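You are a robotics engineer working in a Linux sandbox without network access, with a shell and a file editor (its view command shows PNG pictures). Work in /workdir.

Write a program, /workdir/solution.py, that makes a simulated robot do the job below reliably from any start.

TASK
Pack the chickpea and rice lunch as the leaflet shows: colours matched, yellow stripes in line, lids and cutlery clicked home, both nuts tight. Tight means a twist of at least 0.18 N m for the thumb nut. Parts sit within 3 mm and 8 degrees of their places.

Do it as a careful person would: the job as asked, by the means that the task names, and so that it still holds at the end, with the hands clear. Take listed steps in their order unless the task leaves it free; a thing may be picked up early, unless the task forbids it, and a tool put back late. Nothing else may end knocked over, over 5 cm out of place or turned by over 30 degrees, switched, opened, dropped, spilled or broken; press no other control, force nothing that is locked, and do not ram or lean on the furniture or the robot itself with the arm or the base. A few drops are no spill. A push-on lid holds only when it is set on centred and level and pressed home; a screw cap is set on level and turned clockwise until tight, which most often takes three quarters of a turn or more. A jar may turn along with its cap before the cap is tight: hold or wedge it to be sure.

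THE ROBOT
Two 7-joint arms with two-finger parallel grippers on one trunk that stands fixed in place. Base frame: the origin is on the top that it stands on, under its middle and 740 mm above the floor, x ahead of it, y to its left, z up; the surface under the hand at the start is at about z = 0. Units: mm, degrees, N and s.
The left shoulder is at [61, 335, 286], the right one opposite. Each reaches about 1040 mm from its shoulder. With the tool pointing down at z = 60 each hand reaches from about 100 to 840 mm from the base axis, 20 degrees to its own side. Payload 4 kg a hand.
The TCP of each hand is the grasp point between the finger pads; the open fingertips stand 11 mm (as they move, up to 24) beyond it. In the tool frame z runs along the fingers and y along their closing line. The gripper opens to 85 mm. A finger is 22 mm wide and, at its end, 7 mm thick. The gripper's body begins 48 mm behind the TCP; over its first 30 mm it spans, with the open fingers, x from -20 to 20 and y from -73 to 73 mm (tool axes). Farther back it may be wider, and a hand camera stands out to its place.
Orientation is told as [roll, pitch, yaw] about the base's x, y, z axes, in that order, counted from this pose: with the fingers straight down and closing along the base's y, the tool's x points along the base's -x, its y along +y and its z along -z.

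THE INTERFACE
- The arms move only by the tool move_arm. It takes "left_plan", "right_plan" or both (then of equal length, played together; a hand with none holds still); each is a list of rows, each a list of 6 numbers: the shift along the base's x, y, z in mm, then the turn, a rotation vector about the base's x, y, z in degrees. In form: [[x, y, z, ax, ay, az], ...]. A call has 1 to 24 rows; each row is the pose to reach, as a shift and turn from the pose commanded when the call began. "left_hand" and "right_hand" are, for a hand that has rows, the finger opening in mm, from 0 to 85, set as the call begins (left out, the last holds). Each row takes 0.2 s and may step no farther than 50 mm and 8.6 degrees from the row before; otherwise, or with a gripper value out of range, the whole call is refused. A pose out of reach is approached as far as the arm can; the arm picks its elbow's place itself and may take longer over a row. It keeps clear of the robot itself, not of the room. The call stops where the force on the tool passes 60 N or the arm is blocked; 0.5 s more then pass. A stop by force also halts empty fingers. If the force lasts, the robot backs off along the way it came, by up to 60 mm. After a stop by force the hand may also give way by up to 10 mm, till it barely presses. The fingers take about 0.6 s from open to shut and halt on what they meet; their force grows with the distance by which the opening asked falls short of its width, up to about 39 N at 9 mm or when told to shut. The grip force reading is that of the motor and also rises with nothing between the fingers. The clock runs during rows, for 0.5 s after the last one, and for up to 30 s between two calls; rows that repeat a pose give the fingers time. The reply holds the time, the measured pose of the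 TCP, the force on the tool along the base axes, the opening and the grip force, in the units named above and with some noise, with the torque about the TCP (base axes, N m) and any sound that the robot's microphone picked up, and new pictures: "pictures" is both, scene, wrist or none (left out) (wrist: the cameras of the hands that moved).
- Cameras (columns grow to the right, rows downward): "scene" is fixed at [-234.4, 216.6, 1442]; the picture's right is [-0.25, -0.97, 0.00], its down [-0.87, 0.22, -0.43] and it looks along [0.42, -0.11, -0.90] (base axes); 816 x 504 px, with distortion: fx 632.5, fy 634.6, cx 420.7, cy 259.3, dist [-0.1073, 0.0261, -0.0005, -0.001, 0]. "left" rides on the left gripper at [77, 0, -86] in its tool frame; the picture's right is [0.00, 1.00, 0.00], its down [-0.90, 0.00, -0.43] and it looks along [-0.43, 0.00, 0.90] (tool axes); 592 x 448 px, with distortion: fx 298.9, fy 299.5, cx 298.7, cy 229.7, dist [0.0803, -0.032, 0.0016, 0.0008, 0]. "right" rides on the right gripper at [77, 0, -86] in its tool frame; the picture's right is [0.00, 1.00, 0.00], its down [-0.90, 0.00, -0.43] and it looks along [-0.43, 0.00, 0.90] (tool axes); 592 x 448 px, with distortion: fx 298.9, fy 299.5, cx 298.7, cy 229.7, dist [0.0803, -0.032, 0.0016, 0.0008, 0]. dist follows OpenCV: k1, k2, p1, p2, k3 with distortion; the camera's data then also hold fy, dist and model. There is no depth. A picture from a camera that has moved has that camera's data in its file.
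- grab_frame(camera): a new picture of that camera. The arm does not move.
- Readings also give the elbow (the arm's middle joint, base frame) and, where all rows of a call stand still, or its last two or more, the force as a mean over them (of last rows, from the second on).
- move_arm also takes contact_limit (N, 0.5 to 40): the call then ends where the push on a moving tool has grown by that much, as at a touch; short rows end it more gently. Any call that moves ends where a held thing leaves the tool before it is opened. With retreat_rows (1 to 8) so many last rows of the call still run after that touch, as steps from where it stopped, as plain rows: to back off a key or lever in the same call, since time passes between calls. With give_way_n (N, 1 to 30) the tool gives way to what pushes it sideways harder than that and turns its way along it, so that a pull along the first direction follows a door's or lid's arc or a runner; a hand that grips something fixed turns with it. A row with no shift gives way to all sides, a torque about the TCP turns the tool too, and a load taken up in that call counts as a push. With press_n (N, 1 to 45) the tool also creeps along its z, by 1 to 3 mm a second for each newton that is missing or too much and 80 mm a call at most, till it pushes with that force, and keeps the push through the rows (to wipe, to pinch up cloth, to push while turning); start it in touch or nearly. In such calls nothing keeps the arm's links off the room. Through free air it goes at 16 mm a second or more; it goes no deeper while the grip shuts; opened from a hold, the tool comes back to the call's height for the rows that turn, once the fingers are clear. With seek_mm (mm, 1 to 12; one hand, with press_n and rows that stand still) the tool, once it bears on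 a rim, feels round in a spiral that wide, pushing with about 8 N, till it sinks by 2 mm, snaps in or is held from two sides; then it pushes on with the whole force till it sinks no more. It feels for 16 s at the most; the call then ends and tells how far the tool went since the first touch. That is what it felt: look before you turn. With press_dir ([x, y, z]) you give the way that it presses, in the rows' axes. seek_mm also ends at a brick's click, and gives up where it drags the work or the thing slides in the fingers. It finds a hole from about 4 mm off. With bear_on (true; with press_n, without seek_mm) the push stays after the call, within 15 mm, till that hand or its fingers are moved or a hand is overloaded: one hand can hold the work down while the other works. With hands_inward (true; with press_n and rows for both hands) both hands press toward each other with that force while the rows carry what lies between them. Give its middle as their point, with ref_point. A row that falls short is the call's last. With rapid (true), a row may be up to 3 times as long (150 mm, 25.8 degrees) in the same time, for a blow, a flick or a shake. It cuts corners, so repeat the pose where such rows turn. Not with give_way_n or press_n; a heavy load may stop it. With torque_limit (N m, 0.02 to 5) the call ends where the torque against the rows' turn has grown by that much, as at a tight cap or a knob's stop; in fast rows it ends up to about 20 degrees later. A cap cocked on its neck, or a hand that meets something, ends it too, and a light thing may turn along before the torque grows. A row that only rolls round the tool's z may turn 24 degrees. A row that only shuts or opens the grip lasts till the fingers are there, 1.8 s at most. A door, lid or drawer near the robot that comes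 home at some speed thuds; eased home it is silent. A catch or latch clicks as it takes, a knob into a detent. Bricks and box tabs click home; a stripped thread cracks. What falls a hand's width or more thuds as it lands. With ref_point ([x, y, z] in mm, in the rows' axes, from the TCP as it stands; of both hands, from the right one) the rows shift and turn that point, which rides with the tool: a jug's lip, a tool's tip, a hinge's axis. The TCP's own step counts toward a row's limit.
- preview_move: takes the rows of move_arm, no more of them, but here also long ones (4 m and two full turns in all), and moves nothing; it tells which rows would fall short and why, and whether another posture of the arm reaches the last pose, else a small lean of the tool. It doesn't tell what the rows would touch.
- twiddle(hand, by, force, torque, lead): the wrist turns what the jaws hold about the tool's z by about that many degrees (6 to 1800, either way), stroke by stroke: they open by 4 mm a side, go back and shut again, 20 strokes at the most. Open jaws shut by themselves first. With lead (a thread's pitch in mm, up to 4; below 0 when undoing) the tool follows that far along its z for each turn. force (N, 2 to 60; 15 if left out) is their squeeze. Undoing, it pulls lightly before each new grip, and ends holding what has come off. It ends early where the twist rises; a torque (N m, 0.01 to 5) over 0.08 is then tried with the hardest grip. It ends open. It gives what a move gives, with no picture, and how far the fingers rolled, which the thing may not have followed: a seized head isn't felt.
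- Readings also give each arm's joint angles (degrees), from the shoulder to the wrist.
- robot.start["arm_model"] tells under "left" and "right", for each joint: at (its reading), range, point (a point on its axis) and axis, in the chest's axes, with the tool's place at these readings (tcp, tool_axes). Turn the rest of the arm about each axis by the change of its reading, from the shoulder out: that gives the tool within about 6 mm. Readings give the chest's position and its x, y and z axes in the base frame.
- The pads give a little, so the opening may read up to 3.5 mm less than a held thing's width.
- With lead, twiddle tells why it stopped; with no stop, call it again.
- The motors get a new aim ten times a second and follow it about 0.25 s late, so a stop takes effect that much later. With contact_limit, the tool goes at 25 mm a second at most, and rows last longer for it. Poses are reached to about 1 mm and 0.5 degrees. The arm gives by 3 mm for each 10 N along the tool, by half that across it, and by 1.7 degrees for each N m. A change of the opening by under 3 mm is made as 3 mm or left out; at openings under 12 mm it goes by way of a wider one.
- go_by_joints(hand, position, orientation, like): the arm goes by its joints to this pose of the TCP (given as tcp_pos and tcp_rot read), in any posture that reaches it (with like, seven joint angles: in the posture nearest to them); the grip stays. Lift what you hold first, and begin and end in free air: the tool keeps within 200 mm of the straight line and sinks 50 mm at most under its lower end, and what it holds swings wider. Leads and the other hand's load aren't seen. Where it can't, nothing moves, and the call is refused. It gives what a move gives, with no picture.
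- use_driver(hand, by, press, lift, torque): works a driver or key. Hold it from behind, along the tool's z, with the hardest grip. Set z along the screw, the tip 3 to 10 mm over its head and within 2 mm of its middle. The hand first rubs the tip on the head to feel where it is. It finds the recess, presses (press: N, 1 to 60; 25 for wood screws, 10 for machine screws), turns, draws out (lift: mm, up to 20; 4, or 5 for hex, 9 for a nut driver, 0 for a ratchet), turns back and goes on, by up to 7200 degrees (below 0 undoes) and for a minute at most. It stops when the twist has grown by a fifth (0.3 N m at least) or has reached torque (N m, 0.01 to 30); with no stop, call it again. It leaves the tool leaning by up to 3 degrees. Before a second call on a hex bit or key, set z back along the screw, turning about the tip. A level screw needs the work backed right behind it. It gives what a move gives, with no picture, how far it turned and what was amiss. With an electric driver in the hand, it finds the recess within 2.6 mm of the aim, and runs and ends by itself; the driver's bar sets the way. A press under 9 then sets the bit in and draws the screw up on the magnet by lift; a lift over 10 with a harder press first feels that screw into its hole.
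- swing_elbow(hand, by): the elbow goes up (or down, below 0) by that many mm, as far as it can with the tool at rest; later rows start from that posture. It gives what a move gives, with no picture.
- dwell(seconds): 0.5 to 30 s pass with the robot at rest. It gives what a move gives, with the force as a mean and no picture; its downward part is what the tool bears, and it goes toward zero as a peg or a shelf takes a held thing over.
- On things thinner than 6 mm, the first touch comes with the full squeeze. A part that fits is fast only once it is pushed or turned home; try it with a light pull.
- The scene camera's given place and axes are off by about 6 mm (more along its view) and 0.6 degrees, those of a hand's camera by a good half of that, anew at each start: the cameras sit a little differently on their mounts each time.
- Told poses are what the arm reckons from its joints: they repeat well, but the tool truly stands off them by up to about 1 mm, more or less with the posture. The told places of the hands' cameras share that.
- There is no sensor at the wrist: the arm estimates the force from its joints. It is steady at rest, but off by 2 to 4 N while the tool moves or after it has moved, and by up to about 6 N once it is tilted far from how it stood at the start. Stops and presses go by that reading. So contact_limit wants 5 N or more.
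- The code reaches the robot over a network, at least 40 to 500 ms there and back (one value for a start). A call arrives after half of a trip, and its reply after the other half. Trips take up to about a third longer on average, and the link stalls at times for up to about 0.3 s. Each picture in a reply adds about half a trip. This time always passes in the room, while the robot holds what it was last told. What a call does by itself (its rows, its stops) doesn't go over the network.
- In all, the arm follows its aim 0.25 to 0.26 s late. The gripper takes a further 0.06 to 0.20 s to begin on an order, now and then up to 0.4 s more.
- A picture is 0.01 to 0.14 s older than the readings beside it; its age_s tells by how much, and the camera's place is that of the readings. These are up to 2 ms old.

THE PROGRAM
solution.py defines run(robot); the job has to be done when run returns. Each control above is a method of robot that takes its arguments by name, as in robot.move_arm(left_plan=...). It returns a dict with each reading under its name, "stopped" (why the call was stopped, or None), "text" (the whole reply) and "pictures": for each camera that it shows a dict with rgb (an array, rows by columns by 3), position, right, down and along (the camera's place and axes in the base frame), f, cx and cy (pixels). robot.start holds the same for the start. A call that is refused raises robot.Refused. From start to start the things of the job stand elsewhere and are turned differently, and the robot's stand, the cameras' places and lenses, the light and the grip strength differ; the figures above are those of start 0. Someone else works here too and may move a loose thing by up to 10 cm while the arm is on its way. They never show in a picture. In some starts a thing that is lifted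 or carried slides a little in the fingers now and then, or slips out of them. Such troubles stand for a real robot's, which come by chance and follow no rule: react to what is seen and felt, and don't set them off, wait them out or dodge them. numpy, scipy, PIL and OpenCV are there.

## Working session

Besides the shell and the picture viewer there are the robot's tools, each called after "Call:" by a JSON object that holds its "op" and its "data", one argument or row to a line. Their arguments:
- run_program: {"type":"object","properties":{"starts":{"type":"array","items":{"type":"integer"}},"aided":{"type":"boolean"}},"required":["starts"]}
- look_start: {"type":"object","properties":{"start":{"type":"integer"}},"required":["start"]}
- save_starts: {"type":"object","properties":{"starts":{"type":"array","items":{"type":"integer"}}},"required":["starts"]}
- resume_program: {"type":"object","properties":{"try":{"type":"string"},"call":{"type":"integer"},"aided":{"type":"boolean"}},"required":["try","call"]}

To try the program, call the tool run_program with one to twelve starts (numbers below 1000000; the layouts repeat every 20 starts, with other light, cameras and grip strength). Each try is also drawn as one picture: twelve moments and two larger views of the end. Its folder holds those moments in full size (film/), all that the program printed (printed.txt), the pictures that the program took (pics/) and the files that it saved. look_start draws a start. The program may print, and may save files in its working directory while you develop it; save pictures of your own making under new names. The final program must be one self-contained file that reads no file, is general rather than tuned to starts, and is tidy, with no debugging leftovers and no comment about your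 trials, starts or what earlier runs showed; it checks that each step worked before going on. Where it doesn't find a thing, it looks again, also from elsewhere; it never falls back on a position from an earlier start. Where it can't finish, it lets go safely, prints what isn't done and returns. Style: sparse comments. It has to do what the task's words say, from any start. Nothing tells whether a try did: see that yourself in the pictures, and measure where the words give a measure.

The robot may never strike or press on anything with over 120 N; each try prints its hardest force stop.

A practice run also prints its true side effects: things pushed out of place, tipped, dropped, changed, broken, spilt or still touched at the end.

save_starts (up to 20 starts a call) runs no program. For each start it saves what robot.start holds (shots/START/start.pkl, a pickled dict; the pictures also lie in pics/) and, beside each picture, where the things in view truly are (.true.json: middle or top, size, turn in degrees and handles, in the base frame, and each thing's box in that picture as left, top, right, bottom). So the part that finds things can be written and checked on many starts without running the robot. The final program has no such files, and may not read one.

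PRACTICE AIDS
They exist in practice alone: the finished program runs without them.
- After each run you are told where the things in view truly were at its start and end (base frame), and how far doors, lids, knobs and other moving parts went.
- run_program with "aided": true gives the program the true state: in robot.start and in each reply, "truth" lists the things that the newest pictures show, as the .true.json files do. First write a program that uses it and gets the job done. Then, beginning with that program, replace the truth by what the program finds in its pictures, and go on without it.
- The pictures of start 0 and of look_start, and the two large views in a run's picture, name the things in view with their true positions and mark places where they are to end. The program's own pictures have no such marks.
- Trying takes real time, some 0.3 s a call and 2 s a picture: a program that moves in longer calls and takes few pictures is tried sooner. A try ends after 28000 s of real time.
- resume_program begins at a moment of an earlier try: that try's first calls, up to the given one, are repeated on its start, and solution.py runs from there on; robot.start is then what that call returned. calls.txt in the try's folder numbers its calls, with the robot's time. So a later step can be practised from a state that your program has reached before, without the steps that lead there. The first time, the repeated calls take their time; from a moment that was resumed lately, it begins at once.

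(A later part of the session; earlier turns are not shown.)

```bash
cd /workdir && cat src/arm.py src/plan.py
```

```text
# ---------------------------------------------------------------- the arms

DOWN = np.diag([-1.0, 1, -1, 1])
UPPER_ARM, FOREARM, WRIST = 421.0, 314.0, 310.0
NEAR, FAR, APART, TRUNK = 260.0, 712.0, 178.0, 0.0


class Trouble(Exception):
    """A step did not go as planned."""


class Blocked(Trouble):
    """An arm met something on its way."""


def tool(x, y, z, yaw, pitch=0.0):
    return shift(x, y, z) @ turn(z=yaw) @ turn(y=pitch) @ DOWN


def raised(pose, by):
    return shift(z=by) @ pose


def between(A, B, share):
    step = twist(degrees=share * rotvec(B @ inv(A))) @ A
    step[:3, 3] = A[:3, 3] + share * (B[:3, 3] - A[:3, 3])
    return step


def paced(poses, step=42.0, swing=7.5):
    """Rows along a path that start and end softly."""
    cost = np.cumsum([0] + [max(distance(A, B) / step, angle(A, B) / swing, 1e-6) for A, B in zip(poses, poses[1:])])
    count = int(np.ceil(1.4 * cost[-1]))
    time = np.arange(1, count + 1) / count
    places = np.interp(cost[-1] * (time - 0.4 * np.sin(2 * np.pi * time) / (2 * np.pi)), cost, np.arange(len(poses)))
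    starts = np.minimum(places.astype(int), len(poses) - 2)
    return [between(poses[k], poses[k + 1], p - k) for k, p in zip(starts, places)]


class Hand:
    """One arm: the pose last commanded, its camera's mount and what it holds."""

    def __init__(self, robot, side):
        self.robot, self.side = robot, side
        self.sign = 1 if side == 'left' else -1
        self.shoulder = np.array([61, 335 * self.sign, 286.0])
        parks = [tool(x, y * self.sign, 380, 180 + 60 * self.sign) for x, y in ((90, 790), (420, 640))]
        eye = robot.start['pictures']['scene']['position']
        self.park = parks[int(np.linalg.norm(raised(parks[0], 150)[:3, 3] - eye) < 330)]
        self.mount, self.mat = np.zeros(6), np.zeros(3)
        self.load = self.hold = self.seen = None
        self.heard = False
        self.take(robot.start, moved=True)

    def take(self, reply, moved=False):
        self.reply = reply
        self.pose = shift(*self.read('tcp_pos'))
        self.pose[:3, :3] = Rotation.from_euler('xyz', self.read('tcp_rot'), degrees=True).as_matrix() @ DOWN[:3, :3]
        if moved:
            self.aim = self.pose

    def read(self, name):
        return self.reply[f'{self.side}_{name}']

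    def polar(self, pose):
        """The wrist's distance and bearing from the shoulder, the TCP's height, the hand's roll and its lean."""
        out = apply(pose, (0, 0, -WRIST)) - self.shoulder
        bearing, yaw = np.degrees(np.arctan2(out[1], out[0])), yaw_of(pose)
        return np.r_[np.hypot(*out[:2]), bearing, pose[2, 3], (yaw - bearing) % 360, rotvec(turn(z=-yaw) @ pose @ DOWN)]

    def from_polar(self, polar):
        """The pose with these figures, drawn into reach."""
        radius, bearing, z, roll = polar[:4]
        pose = turn(z=bearing + roll) @ twist(degrees=polar[4:]) @ DOWN
        back = -WRIST * pose[:3, 2]
        rise = z + back[2] - self.shoulder[2]
        radius = np.clip(radius, np.sqrt(max(NEAR ** 2 - rise ** 2, 170 ** 2)), np.sqrt(FAR ** 2 - rise ** 2))
        out = np.array([np.cos(np.radians(bearing)), np.sin(np.radians(bearing))])
        pose[:3, 3] = *(self.shoulder[:2] + radius * out - back[:2]), z
        while radius > 400 and self.berth(pose) < APART:
            radius, pose[:2, 3] = radius - 4, pose[:2, 3] - 4 * out
        return pose

    def berth(self, pose):
        """The wrist's distance from the other upper arm when that is parked."""
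        upper = np.array([0.16, -0.34 * self.sign, 0.93])
        out = apply(pose, (0, 0, -WRIST)) - self.shoulder * (1, -1, 1)
        return np.linalg.norm(out - max(out @ upper, 0) * upper)

    def bend(self, pose):
        """The angle between the hand and the forearm while the elbow is up."""
        out = apply(pose, (0, 0, -WRIST)) - self.shoulder
        span, across = np.linalg.norm(out), np.hypot(*out[:2])
        slope = np.arctan2(out[2], across) - np.arccos((span ** 2 + FOREARM ** 2 - UPPER_ARM ** 2) / (2 * span * FOREARM))
        return np.degrees(np.arccos(np.r_[np.cos(slope) * out[:2] / across, np.sin(slope)] @ pose[:3, 2]))

    def wound(self):
        """The hand's roll, counted on past a full turn."""
        rough = 180 - self.sign * self.read('joint angles')[6]
        return rough + wrap(self.polar(self.aim)[3] - rough)

    def strain(self, pose):
        """How awkward a pose is for the arm; infinite out of its reach."""
        wrist = apply(pose, (0, 0, -WRIST))
        span, berth = np.linalg.norm(wrist - self.shoulder), self.berth(pose)
        roll = abs(self.polar(pose)[3] - 180)
        if not NEAR <= span <= FAR or roll > 160 or berth < APART or wrist[0] < TRUNK or self.bend(pose) > 106:
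            return np.inf
        return (2 * ramp(span, 370, NEAR) ** 2 + ramp(span, 660, FAR) + 2 * ramp(roll, 120, 160) ** 2
                + 2 * ramp(berth, APART + 40, APART) + 12 * ramp(wrist[0], TRUNK + 125, TRUNK) ** 2)

    def ease(self, pose):
        """The strain of reaching straight down to the place of this pose."""
        x, y, z = pose[:3, 3]
        return self.strain(tool(x, y, z + 20, self.polar(tool(x, y, z, 0))[1] + 180))

    def route(self, goal, clear, front=180.0):
        """Round the shoulder to the goal, no higher than it takes for each pose to be clear.

        The hand changes its reach, roll and lean at bearings within front of straight ahead."""
        a, b = self.polar(self.aim), self.polar(goal)
        stops = [a, *(np.r_[p[0], np.clip(p[1], -front, front), p[2:]] for p in (a, b)), b]
        counts = np.ceil(np.max(np.abs(np.diff(stops, axis=0)) / (20, 2.5, np.inf, 8, 4, 4, 4), 1) + (0, 1e-6, 0))
        line = np.vstack([a] + [np.linspace(p, q, int(n) + 1)[1:] for p, q, n in zip(stops, stops[1:], counts)])
        count = len(line) - 1
        for polar in line:
            polar[2] = min(a[2], b[2])
            while polar[2] < 370 and not clear(self.from_polar(polar)):
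                polar[2] += 12
        z = np.maximum(line[:, 2], np.r_[a[2], np.zeros(count - 1), b[2]])
        steps = np.abs(np.arange(count + 1)[:, None] - np.arange(count + 1))
        z = (z - 25 * np.maximum(steps - 1, 0)).max(1)
        line[:, 2] = np.minimum(np.maximum.accumulate(z), np.maximum.accumulate(z[::-1])[::-1])
        if count == 1 and all(clear(pose) for pose in (self.aim, goal)):
            return [self.aim, goal]
        return [self.aim, *(self.from_polar(polar) for polar in line), goal]

    def reaches(self, path):
        picks = np.unique(np.linspace(1, len(path) - 1, 24).round().astype(int))
        return 'short' not in self.robot.preview_move(**{f'{self.side}_plan': self.rows([path[k] for k in picks])})['text']

    def way(self, goal, clear):
        """A route that the arm can follow."""
        for front in (180, 55):
            path = self.route(goal, clear, front)
            if self.reaches(path):
                return path
        raise Trouble(f'the {self.side} arm cannot get there')

    def raise_elbow(self):
        """Swings the elbow back up if it has strayed to a side."""
        line = apply(self.pose, (0, 0, -WRIST)) - self.shoulder
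        line /= np.linalg.norm(line)
        out = self.read('elbow') - self.shoulder
        out -= (out @ line) * line
        sag = np.linalg.norm(out) * np.hypot(*line[:2]) - out[2]
        if sag > 0.12 * np.linalg.norm(out):
            self.take(self.robot.swing_elbow(hand=self.side, by=float(max(sag, 10))))

    def rows(self, poses):
        rows, last = [], np.zeros(3)
        for pose in poses:
            spin = rotvec(pose @ inv(self.aim))
            last = min((spin, spin * (1 - 360 / (np.linalg.norm(spin) + 1e-9)) if spin.any() else spin),
                       key=lambda s: np.linalg.norm(s - last))
            rows.append([float(v) for v in np.r_[pose[:3, 3] - self.aim[:3, 3], last]])
        return rows

    def play(self, poses, opening=None, look=False, **options):
        """Runs through the poses; tells why the arm stopped early, if it did."""
        if opening is not None:
            options[f'{self.side}_hand'] = float(np.clip(opening, 0, 85))
        self.heard = False
        for k in range(0, len(poses), 24):
            if look and k + 24 >= len(poses):
                options['pictures'] = 'wrist'
            line = [self.aim] + poses[k:k + 24]
            self.take(self.robot.move_arm(**{f'{self.side}_plan': self.rows(line[1:])}, **options))
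            self.aim = line[-1]
            self.heard |= 'snap' in self.reply['text'] or 'click' in self.reply['text']
            gone = 'left the tool' in (self.reply['stopped'] or '')
            if self.load and (gone or self.read('finger_gap') < GRIPS[self.load.kind][0] / 2):
                part, self.load, self.aim = self.load, None, self.pose
                part.lose(self.pose @ self.hold)
                raise Trouble(f'the {part.name} slipped out of the fingers')
            if self.reply['stopped']:
                line = [between(A, B, share) for A, B in zip(line, line[1:]) for share in np.linspace(0, 1, 21)]
                self.aim = min(line, key=lambda p: distance(p, self.pose))
                return self.reply['stopped']
        return None

    def follow(self, path, opening=None, look=False, step=42.0):
        """Moves through free air."""
        poses = paced(path, step)
        stopped = self.play(poses + poses[-1:] * (2 * look), opening, look)
        if stopped or distance(self.pose, self.aim) > 7 or angle(self.pose, self.aim) > 3:
            note('blocked', stopped, self.aim, self.pose, distance(self.pose, self.aim), angle(self.pose, self.aim), self.read('joint angles'), self.read('force'))
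            self.aim = self.pose
            raise Blocked(f'the {self.side} arm did not get through')
        if look:
            self.aim = between(self.aim, self.pose, 0.5 if distance(self.aim, self.pose) < 1.5 else 0.9)
            return self.view()

    def go(self, goal, opening=None, look=False, step=42.0):
        return self.follow([self.aim, goal], opening, look, step)

    def feel(self, goal, limit, step=2.0):
        """Goes straight towards the goal until the push grows by the limit; tells whether it did."""
        count = int(np.ceil(distance(self.aim, goal) / step + 0.01))
        return bool(self.play([between(self.aim, goal, (k + 1) / count) for k in range(count)], contact_limit=limit))

    def roll(self, degrees, step=22.0, **options):
        """Rolls the hand about its own axis, clockwise as seen from above."""
        count = int(abs(degrees) / step) + 1
        stopped = self.play([self.aim @ turn(z=degrees * (k + 1) / count) for k in range(count)], **options)
        if stopped:
            self.aim = self.pose
        return stopped

    def slid(self, change, sunk):
        """The hold after the load has shifted and turned between the pads."""
        pads = shift(z=fingertip(GRIPS[self.load.kind][0]) - 8)
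        return shift(z=sunk) @ pads @ twist(change[:3], change[3:]) @ inv(pads) @ self.hold

    def fit_load(self, view, spread, stages, sunk=0):
        """The hold that suits the view best, and its support."""
        camera = inv(view.pose) @ view.tool
        change, support, _ = align(lambda x: [Sighting(view, self.load, view.tool @ self.slid(x, sunk))],
                                   lambda x: [camera @ self.slid(x, sunk)], spread, stages)
        return self.slid(change, sunk), support

    def view(self):
        self.seen = View(self.reply['pictures'][self.side], self.pose[:3, 3], self.read('finger_gap'), self.mount, self.mat)
        self.mat[2] = self.seen.mat[2]
        return self.seen

    def unwind(self):
        """Takes up the posture with the elbow high and every joint far from its limits."""
        if self.aim[2, 3] < 360:
            polar = self.polar(self.aim)
            polar[2] = 370
            self.play(paced([self.aim, self.from_polar(polar)]))
        pose = tool(330, 335 * self.sign + 70, 350, 90 * self.sign)
        self.take(self.robot.go_by_joints(hand=self.side, position=[float(v) for v in pose[:3, 3]],
                                          orientation=[0, 0, 90 * self.sign],
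                                          like=[-14, 0, 0, 100, 0, 80, 90 + 14 * self.sign]))
        self.aim = pose
# ---------------------------------------------------------------- grips and free room

# kind: width between the pads, height of the fingertips, spots (x, y), headings of the hand
GRIPS = {'tub': (52.0, 27.0, [(0, y) for y in (0, 10, -10, 21, -21)], (90, -90)),
         'lid': (57.3, 2.0, [(0, y) for y in (0, 10, -10, 21, -21)], (90, -90)),
         'shallow': (2.8, 20.0, [(x, y) for x in (0, 20, -20) for y in (56.8, -56.8)], (0, 180)),
         'cover': (12.2, 20.0, [(0, 0)], (0, 180)),
         'pot': (38.0, 12.0, [(0, 0)], range(0, 360, 15)),
         'cap': (43.6, 2.0, [(0, 0)], range(0, 360, 15)),
         'nut': (26.9, 3.0, [(0, 0)], range(0, 360, 15)),
         **dict.fromkeys(CUTLERY, (14.2, 1.8, [(x, 0) for x in (-23, 0, -46, 10, -54)], (0, 180)))}
SIDE_LEANS = {'tub': (8, 15), 'lid': (6,), **dict.fromkeys(CUTLERY, (8, 15))}
MARGIN, LEEWAY = 18.0, 110.0


def grips(part):
    """Poses of the tool in the part's frame, each with its cost. A leaning hand takes low parts with its lower corner."""
    width, height, spots, headings = GRIPS[part.kind]
    for pitch in (0, 10, -10, 20, -20, 30, -30, 40, -40):
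        lean = pitch * (height < 10)
        lift, back = 5 * np.sin(np.radians(abs(lean))), shift(6 * np.sign(lean), 0, -fingertip(width))
        for x, y in spots:
            off = np.hypot(x - spots[0][0], abs(y) - abs(spots[0][1]))
            for yaw in headings:
                yield abs(pitch) / 10 + off / 20, tool(x, y, height + lift, yaw, pitch) @ back


def tipping_grips(part):
    """Grips on an overturned part. From a strong lean the hand can swing it a quarter turn and still put it down."""
    far = part.skin.max(0)[::2]
    for yaw, lean in ((0, 60), (0, 55), (0, 50), (180, 40), (180, 35), (180, 30), *product((0, 180), (0, 12, 24))):
        back = np.array([np.sin(np.radians(lean)), np.cos(np.radians(lean))])
        x, z = np.max([(0, far[1] / 2) - 8 * back, (2 - far[0], 2) + 11 * back[::-1], far - 26], 0)
        grip = tool(x, 0, z, yaw, -lean if yaw else lean) @ shift(z=-fingertip(GRIPS[part.kind][0]))
        for heading in TURNS[min(part.period, 180)]:
            pose = turn(z=heading) @ grip
            yield 5 if righted(part.lie, pose) is part.lie else abs(abs(lean - 45) - 10) / 12, pose


def righted(lie, grip):
    """The lie after that quarter turn, if the grip allows one towards upright."""
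    axis = np.cross((0, 0, 1), grip[:3, 2])
    if np.linalg.norm(axis) < 0.45 or grip[:2, 2] @ lie[:2, 2] > 0.3:
        return lie
    lie = twist(degrees=90 * axis / np.linalg.norm(axis)) @ lie
    return np.eye(4) if tilt_of(lie) < 45 else turn(z=-np.degrees(np.arctan2(lie[1, 2], lie[0, 2]))) @ lie


def skews(part):
    """Turns of a grip in the part's frame: towards upright where the part leans, or to the side of either finger."""
    _, height, spots, headings = GRIPS[part.kind]
    pivot, axis = shift(*spots[0], height + 4), np.cross((0, 0, 1), part.pose[2, :3])
    turns = [by * axis / np.linalg.norm(axis) for by in {min(tilt_of(part.pose), most) for most in (12, 25)} if by > 5]
    turns += [sign * by * turn(z=headings[0])[:3, 0] for by in SIDE_LEANS.get(part.kind, ()) for sign in (1, -1)]
    return [pivot @ twist(degrees=by) @ inv(pivot) for by in turns]


@lru_cache(None)
def hand_skin(gap):
    return np.vstack([solid.skin(12) for solid in gripper(gap)])


class Seat:
    """A place on a packed part. The entry is the height over it at which a load first meets the guide."""

    def __init__(self, host, at, entry, guide=None):
        self.host, self.at, self.entry, self.guide = host, at, entry, guide or host

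    @property
    def pose(self):
        return self.host.pose @ self.at


class Scene:
    """Where everything is thought to be."""

    def __init__(self):
        self.parts = kit()
        self.deep, self.shallow, self.cover = self.parts[:3]
        self.rods = Part('rods', 'steel')
        self.ground = None
        self.fixtures = [(Solid(oval(104), 0, 345), shift(60, y)) for y in (-332, 332)]
        self.packed = [self.deep]
        self.box_moved = False

    def seats(self, part):
        """The places that the leaflet allows for the part."""
        kind, colour = part.kind, part.colour
        if kind == 'tub':
            bases = [(self.deep, shift(FRAMES[colour], 0, FLOOR), 6)]
        elif kind == 'pot':
            bases = [(self.shallow, shift(*RINGS[colour], FLOOR), 6)]
        elif kind in ('lid', 'cap'):
            bases = [(p, shift(z=p.height - 8), 8) for p in self.parts if p.colour == colour and p.kind in ('tub', 'pot')]
        elif kind in CUTLERY:
            bases = [(self.cover, shift(0, CLIPS[colour], PLATE), 8.5)]
        else:
            z = {'shallow': DEEP, 'cover': DEEP + SHALLOW, 'nut': DEEP + SHALLOW + EAR}[kind]
            spots = [shift(x, 0, z) for x in ((-ROD, ROD) if kind == 'nut' else (0,))]
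            bases = [(self.deep, at, ROD_TOP - z, self.rods) for at in spots
                     if not any(p.kind == kind and distance(p.pose, self.deep.pose @ at) < 50 for p in self.packed)]
        return [Seat(host, at @ turn(z=yaw), *rest) for host, at, *rest in bases if host in self.packed
                for yaw in TURNS[part.period]]

    def loose(self):
        return [p for p in self.parts if p not in self.packed]

    def standing(self, but=None):
        return [p for p in self.parts if p.pose is not None and p is not but]

    def obstacles(self, but=None, near=None, reach=200.0):
        return [(s, p.pose) for p in self.standing(but) if near is None or distance(p.pose, near) < reach + p.radius
                for s in p.solids if s.radius > 12]

    def room(self, pose, gap, but=None):
        """The hand's least distance from the things and the leaflet, and its body's from the mat."""
        skin = hand_skin(round(gap))
        least = min(50.0, apply(pose, skin[skin[:, 2] < -10])[:, 2].min() - MAT)
        points = [apply(p.pose, p.skin) for p in self.standing(but) if distance(p.pose, pose) < 260 + p.radius]
        if points:
            points = apply(inv(pose), np.vstack(points))
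            for solid in gripper(round(gap)):
                near = points[np.linalg.norm(points - solid.middle, axis=1) < solid.radius + least]
                least = min(least, solid.clearance(np.eye(4), near).min(initial=least))
        for solid, at in self.fixtures:
            least = min(least, solid.clearance(at, apply(pose, skin)).min())
        return least

    def headroom(self, pose, gap):
        """The hand's height over the mat or the table."""
        points = apply(pose, hand_skin(round(gap)))
        return (points[:, 2] - self.ground.level(points)).min()

    def passes(self, hand, pose, wary=False):
        """Whether the hand and its load keep above the things and off the leaflet; if wary, above a moved box too."""
        if self.ground is None:
            return pose[2, 3] > 320
        points = apply(pose, hand_skin(round(GRIPS[hand.load.kind][0] if hand.load else 85))[::3])
        if hand.load:
            points = np.vstack([points, apply(pose @ hand.hold, hand.load.skin[::3])])
        if points[:, 2].min() < 62:
            return False
        for part in self.standing(hand.load):
            low = points[points[:, 2] < part.pose[2, 3] + part.skin[:, 2].max() + MARGIN]
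            local = apply(inv(part.pose), low)[:, :2]
            margin = MARGIN + LEEWAY * (part in self.packed and (wary or self.box_moved))
            if (np.abs(local) < np.abs(part.skin[:, :2]).max(0) + margin).all(1).any():
                return False
        return all(s.clearance(at, points).min() > 10 for s, at in self.fixtures)
```

```bash
cd /workdir && cat src/look.py src/x_tip.py src/x_log.py
```

```text
# ---------------------------------------------------------------- getting about and looking

SURVEY = {'left': [(330, 580), (540, 450), (300, 350), (300, 120), (540, 200)],
          'right': [(300, -260), (540, -180), (520, 50), (300, -40)]}
SEATED = (0.8, 0.8, 0.01, 0.01, 0.01, 0.7)


class Looker(Scene):
    """Keeps the scene true to the pictures. One hand works at a time; the other is parked."""

    def __init__(self, robot):
        super().__init__()
        self.robot = robot
        self.hands = [Hand(robot, 'left'), Hand(robot, 'right')]
        self.busy = None
        self.surveys, self.searches, self.vain_searches = 0, [], 0

    def travel(self, hand, goal, opening=None, look=False):
        """Goes to the goal over everything that stands in the way."""
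        if self.busy not in (None, hand):
            self.travel(self.busy, self.busy.park)
        self.busy = hand
        if np.abs(hand.read('joint angles')[2:5:2]).max() > 120 and not hand.load:
            hand.unwind()
        if abs(hand.wound() - 180) > 172:
            hand.roll(hand.wound() - np.clip(hand.wound(), 40, 320))
        hand.raise_elbow()
        wary = distance(hand.aim, goal) > (90 if hand.load else 150)
        path = hand.way(goal, lambda pose: self.passes(hand, pose, wary))
        if opening and len(path) > 2 and self.room(hand.aim, opening) < 3:
            hand.follow(path[:2])
            path = path[1:]
        return hand.follow(path, opening, look)

    def viewpoint(self, hand, pose, up, back=0.0):
        """The nearest pose above the given one that is within reach and clear of things."""
        polar = hand.polar(raised(pose, up) @ shift(x=-back))
        polar[3] = np.clip(polar[3], 20, 340)
        changes = sorted(((out, rise) for out in (0, -30, 30, -60, 60, -90) for rise in range(0, 200, 12)),
                         key=lambda c: 2 * abs(c[0]) + c[1])
        for out, rise in changes:
            pose = hand.from_polar(polar + (out, 0, rise, 0, 0, 0, 0))
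            if hand.berth(pose) > APART + 16 and self.passes(hand, pose):
                return pose
        raise Trouble('there is no room to look from')

    def look_round(self, hand, pose, stations):
        """Views of a spot from several rolls of the hand and heights."""
        bearing = hand.polar(levelled(pose) @ DOWN)[1]
        return [self.travel(hand, self.viewpoint(hand, tool(*pose[:2, 3], 0, bearing + roll), height), 85, look=True)
                for roll, height in stations]

    def nearest(self, pose):
        """The hand that looks at the spot most easily."""
        return min(self.hands,
                   key=lambda h: abs(np.hypot(*(pose[:2, 3] - h.shoulder[:2])) - 440) + 120 * (h is not self.busy))

    def survey(self):
        """Views of the whole table, each time from other places."""
        dx, dy, swing = ((0, 0, 0), (-45, 60, 30), (30, -60, -30))[self.surveys % 3]
        self.surveys += 1
        stations = [(hand, hand.polar(tool(x + dx, y + dy, 330, (90 + swing) * hand.sign)))
                    for hand in self.hands for x, y in SURVEY[hand.side]]
        return [self.travel(hand, hand.from_polar(polar), 85, look=True) for hand, polar in stations]

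    def take_stock(self):
        for hand in self.hands[::-1]:
            hand.unwind()
            hand.follow(hand.route(hand.park, lambda pose: self.passes(hand, pose)), 85)
        views = self.survey()
        for hand in self.hands:
            hand.mat = balance([view for view in views if view.mount is hand.mount])
        self.ground = Ground(Chart(views))
        self.fixtures += self.ground.leaflet
        while any(p.pose is None for p in self.parts) and self.surveys < 3:
            views += self.survey()
            self.gather(Chart(views))
        for hand, part in ((self.hands[1], self.cover), (self.hands[0], self.deep)):
            if not any(self.calibrate(hand, part) for _ in range(3)):
                raise Trouble(f'the {hand.side} camera gave no clear views of the {part.name}')
        self.review(views, [p for p in self.standing() if p not in (self.deep, self.cover)])
        self.gather(Chart(views))

    def gather(self, chart):
        """Searches for the missing parts on the table, the big ones first."""
        for group in (self.parts[:3], self.parts[3:], self.parts):
            search(chart, [p for p in group if p.pose is None], self.standing(), self.ground.behind)

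    def review(self, views, parts):
        """Measures those of the parts that the views show, and forgets those that are gone."""
        for part in parts:
            obstacles = self.obstacles(part, part.pose)
            best = best_views(views, part, part.pose, obstacles)
            if shown(best[0], part, part.pose, obstacles) > 0.7:
                pose, support = fit(part, best, part.pose, FLAT if part.colour == 'teal' else FREE, (3, 1.5), obstacles)
                part.pose = pose
                if support < 0.3:
                    note('gone', part.name, pose, support)
                    part.lose(pose)

    def calibrate(self, hand, part):
        """Finds how the camera truly sits on the hand, from views of a part all round."""
        if part.pose is None:
            self.locate(part)
        views = self.look_round(hand, part.pose, ((320, 196), (230, 136), (140, 196), (50, 136)))
        guess, obstacles = levelled(part.pose, MAT), self.obstacles(part, part.pose)

        def pose(x):
            hand.mount[:] = x[6:]
            return guess @ twist(x[:3], x[3:6])

        x, support, _ = align(lambda x: [Sighting(v, part, pose(x), obstacles) for v in views],
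                              lambda x: [inv(inv(pose(x)) @ v.pose) for v in views],
                              (8, 8, 0.01, 0.02, 0.02, 3, 4, 4, 4, 0.5, 0.5, 0.5), (8, 5, 3, 1.5, 1, 1))
        part.pose = pose(x)
        note('mount', hand.side, x, support, part.pose)
        if support < 0.5:
            hand.mount[:] = 0
            part.lose(guess)
        return support >= 0.5

    def locate(self, part):
        """Looks for a part round the place where it was last, then in and on the box, then all over the table."""
        views = []
        self.searches.append(part)
        if part.last is not None and self.searches.count(part) % 3:
            views = self.look_round(self.nearest(part.last), part.last, ((110, 270), (250, 270)))
            self.pick_out(part, views)
        if part.pose is None:
            self.pick_out(part, views + self.survey())
        note('located', part.name, part.lie[:3, 2], part.pose)
        self.vain_searches = (self.vain_searches + 1) * (part.pose is None)
        if part.pose is None:
            raise Trouble(f'the {part.name} is nowhere to be seen')

    def pick_out(self, part, views):
        chart = Chart(views)
        self.review(views, [p for p in self.loose() if p.pose is not None])
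        self.gather(chart)
        if part.pose is None and part.last is not None and self.deep.pose is not None:
            self.search_box(part, chart)

    def search_box(self, part, chart):
        """Looks in and on the box for a part that was lost near it."""
        tier = max((p for p in self.packed if p.colour == 'teal'), key=lambda p: p.pose[2, 3])
        levels = {round(p.pose[2, 3] + (FLOOR if p.kind in ('deep', 'shallow') else p.height))
                  for p in self.packed if p.pose[2, 3] >= tier.pose[2, 3]}
        levels |= {round(seat.pose[2, 3]) for seat in self.seats(part)}
        taken = ~chart.footprint(self.deep, self.deep.pose, 25)
        for twin in (p for p in self.packed if p.name == part.name):
            taken |= chart.footprint(twin, twin.pose, 40)
        if distance(part.last, self.deep.pose) < 320:
            search(chart, [part], self.packed, taken, levels)

    def measure(self, part, views, obstacles):
        """The pose of a loose part. Away from the mat's edge it takes good evidence to think it leaning."""
        def best(guesses, spread):
            return max((fit(part, views, guess, spread, (6, 3, 1.5, 1), obstacles) for guess in guesses), key=lambda f: f[1])

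        on_mat = self.ground.mat[self.ground.chart.footprint(part, part.pose, 8)].all()
        flat = best([levelled(part.pose, z) @ turn(z=yaw) for z in ((MAT,) if on_mat else (MAT, 0))
                     for yaw in ((0, 180) if part.kind in CUTLERY else (0,))], FLAT)
        rolled = [levelled(flat[0], MAT / 2) @ turn(x=roll) for roll in (-30, 30) if part.kind in CUTLERY and not on_mat]
        free = best([part.pose, flat[0], *rolled], FREE)
        note('measure', part.name, *free, *flat, on_mat)
        return flat if flat[1] > free[1] - (0.15 if on_mat else 0.02) else free

    def move_box(self, pose):
        change = pose @ inv(self.deep.pose)
        for part in self.packed:
            part.pose = change @ part.pose

    def measure_box(self, views):
        """Fits everything that is packed so far as one body; tells whether it is still there."""
        near = [(p.solids[0], p.pose) for p in self.loose() if p.pose is not None and distance(p.pose, self.deep.pose) < 250]
        pose, support = fit(Assembly(self.packed), views, levelled(self.deep.pose, MAT), (3, 3, 0.01, 0.01, 0.01, 2),
                            (4, 2, 1), near)
        note('box', pose, inv(self.deep.pose) @ pose, support)
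        if support > 0.3:
            self.move_box(pose)
        return support > 0.3

    def measure_seat(self, views, seat):
        """Fits just the shape that guides the load into its seat."""
        others = [(s, p.pose) for p in self.packed if p is not seat.guide for s in p.solids if s.colour != 'steel']
        pose, support = fit(seat.guide, views, seat.host.pose, SEATED, (2, 1, 1), others)
        note('guide', seat.guide.name, inv(seat.host.pose) @ pose, support)
        if support > 0.4:
            seat.host.pose = pose

    def find_box(self):
        """Looks for the box after it has been moved, from other sides if need be."""
        hand, box, views = self.nearest(self.deep.pose), Assembly(self.packed), []
        stack = copy.copy(self.deep)
        stack.height = sum(part.height for part in self.packed if part.colour == 'teal')
        stack.looks = {'black'}.union(*((part.colour, *part.looks) for part in self.packed))
        for rolls in ((110, 250), (180, 40, 320)):
            views += self.look_round(hand, self.deep.pose, [(roll, 330) for roll in rolls])
            guesses = [guess @ turn(z=180 * (guess[:3, 0] @ self.deep.pose[:3, 0] < 0))
                       for _, guess in Chart(views).candidates(stack, np.zeros_like(self.ground.behind))]
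            pose, support = max((fit(box, views, guess, FLAT, (10, 6, 3, 1.5)) for guess in [self.deep.pose] + guesses),
                                key=lambda result: result[1])
            note('find box', pose, support)
            if support > 0.4:
                self.move_box(levelled(pose, MAT))
                self.box_moved = False
                return
        raise Trouble('the box is nowhere to be seen')
_AWAY = [None]
_tg, _rt = tipping_grips, righted
def tipping_grips(part):
    for cost, grip in _tg(part):
        if _AWAY[0] is None: yield cost, grip
        elif tilt_of(grip @ DOWN) > 27 and grip[:2, 2] @ part.lie[:2, 2] > -0.1: yield abs(abs(tilt_of(grip @ DOWN) - 45) - 10) / 12, grip
def righted(lie, grip):
    return _rt(lie, grip) if _AWAY[0] is None or tilt_of(grip @ DOWN) < 27 else _turned(lie, grip)
def _turned(lie, grip):
    axis = np.cross((0, 0, 1), grip[:3, 2])
    lie = twist(degrees=90 * axis / np.linalg.norm(axis)) @ lie
    if _AWAY[0] == 'side':
        lie = turn(z=-np.degrees(np.arctan2(lie[1, 2], lie[0, 2]))) @ lie
    return lie
_P4 = Packer
class Tipper(_P4):
    def step(s, part, away):
        _AWAY[0] = away
        for _ in range(5):
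            try:
                if not s.busy.load:
                    if part.pose is None or not s.fetch([part]): break
                if s.busy.load:
                    s.deliver(s.busy); note('TIPPED', part.name, away, part.lie[:3, 2], part.pose); _AWAY[0] = None
                    return True
            except (Trouble, s.robot.Refused) as trouble:
                note('trouble', trouble)
        _AWAY[0] = None
        if s.busy.load: s.put_down(s.busy)
        return False
    def overturn(s, part, how):
        pose = part.pose @ turn(z=-90)
        part.lay(turn(z=90)).pose = pose; part.tipped = True
        if not s.step(part, 'side'): return
        if how == 'long':
            pose = part.pose @ turn(z=-90)
            part.lay(turn(z=90) @ part.lie).pose = pose
        if how != 'side':
            s.step(part, how)
class Packer(_P4):
    def pack(s):
        s.take_stock()
        s.r = r = np.random.default_rng(int(abs(s.robot.start['left_tcp_pos'][1]) * 10) + 1)
        s.drops = [str(r.choice(['pot', 'pot', 'cap', 'nut', 'tub']))]
        s.__class__ = Tipper
        for kind in r.permutation(['pot', 'cap', 'nut', 'tub', 'lid'])[:3]:
            ps = [p for p in s.parts if p.kind == kind and p.pose is not None]
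            part = min(ps, key=lambda p: -p.pose[0, 3] + r.uniform(0, 120))
            how = str(r.choice({'tub': ['long', 'down'], 'lid': ['down'], 'cap': ['down']}.get(kind, ['side', 'down'])))
            note('##### PART', part.name, how)
            s.overturn(part, how)
            s.travel(s.busy, s.viewpoint(s.busy, tool(*s.busy.aim[:3, 3], yaw_of(s.busy.aim)), 170))
            at = part.last if part.pose is None else part.pose
            part.lay(np.eye(4)).lose(shift(*r.normal(0, 30, 2), 80) @ at)
            try: s.locate(part)
            except Trouble as e: note('TROUBLE', e)
        s.__class__ = Packer; s.failures = []
        note('##### JOB', s.drops)
        s.take_stock = lambda: None
        super().pack()
    def check_hold(s, hand, view):
        part = hand.load
        if part.kind in s.drops:
            s.drops.remove(part.kind)
            hand.go(raised(hand.aim, 15) @ turn(y=s.r.choice([-25, 25])))
            hand.load = None; part.lose(hand.pose @ hand.hold); hand.play([hand.aim] * 3, 85)
            note('##### DROP', part.name, part.last)
            raise Trouble('dropped on purpose')
        return super().check_hold(hand, view)
import pickle, re, traceback
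_LOG = open('log.txt', 'w'); _VIEWS = []
def _f(w):
    if isinstance(w, np.ndarray) and w.shape == (4, 4):
        r = rotvec(w @ DOWN if w[2, 2] < 0 else w)
        return '[%.1f %.1f %.1f y%.1f t%.1f]' % (*w[:3, 3], yaw_of(w), min(tilt_of(w), 180 - tilt_of(w)))
    if isinstance(w, np.ndarray): return '(' + ' '.join('%.2f' % v for v in w.ravel()) + ')'
    if isinstance(w, (float, np.floating)): return '%.2f' % w
    return str(w)
def note(*words):
    print(' '.join(_f(w) for w in words), file=_LOG, flush=True)
class Spy:
    def __init__(s, robot): s.r = robot; s.start = robot.start; s.Refused = robot.Refused; s.n = 0; s.calls = open('replies.txt', 'w')
    def __getattr__(s, name):
        f = getattr(s.r, name)
        def call(**k):
            s.n += 1; r = f(**k)
            o = {a: b for a, b in k.items() if not a.endswith('_plan')}
            print(s.n, name, o, '=>', r.get('text'), file=s.calls, flush=True)
            m = re.findall(r'(?im)^.*(?:sound|heard|click|thud|crack).*$', r.get('text', ''))
            if (r.get('stopped') and 'as much as was asked' not in r['stopped']) or m: note('  call', s.n, name, str(r.get('stopped'))[:110], [x[-120:] for x in m])
            s.last = r
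            return r
        return call
_view = Hand.view
def _logged_view(self):
    v = _view(self)
    ok, jpg = cv2.imencode('.png', self.reply['pictures'][self.side]['rgb'])
    pic = dict(self.reply['pictures'][self.side], rgb=jpg)
    _VIEWS.append(dict(side=self.side, pic=pic, tcp=self.pose[:3, 3].copy(), gap=self.read('finger_gap'), mount=self.mount.copy(), mat=v.mat, call=self.robot.n,
                       load=self.load and self.load.name, hold=self.hold, parts=[(p.name, p.pose, p in _JOB[0].packed) for p in _JOB[0].parts] if _JOB else None,
                       lies=[p.lie for p in _JOB[0].parts] if _JOB else None))
    note('  view', len(_VIEWS) - 1, 'call', self.robot.n, self.side, self.pose, self.pose[:3, 3] - self.aim[:3, 3], [round(j) for j in self.read('joint angles')])
    return v
Hand.view = _logged_view
_JOB = []
def _finish():
    pickle.dump(_VIEWS, open('views.pkl', 'wb'))
_run = run
_Packer = Packer
class Packer(_Packer):
    def __init__(s, robot):
        super().__init__(robot); _JOB.append(s)
def print(*a, **k):
    import builtins
    if 'file' in k: builtins.print(*a, **k)
    elif 'trying again' not in a[0]:
        if 'Giving up' in a[0]: note(traceback.format_exc())
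        builtins.print(str(a[0])[:150])
def run(robot):
    import time; t0 = time.process_time()
    try: _run(Spy(robot))
    except Exception:
        note(traceback.format_exc()); print('CRASH', traceback.format_exc()[-300:])
    note('cpu', time.process_time() - t0)
    _finish()
```

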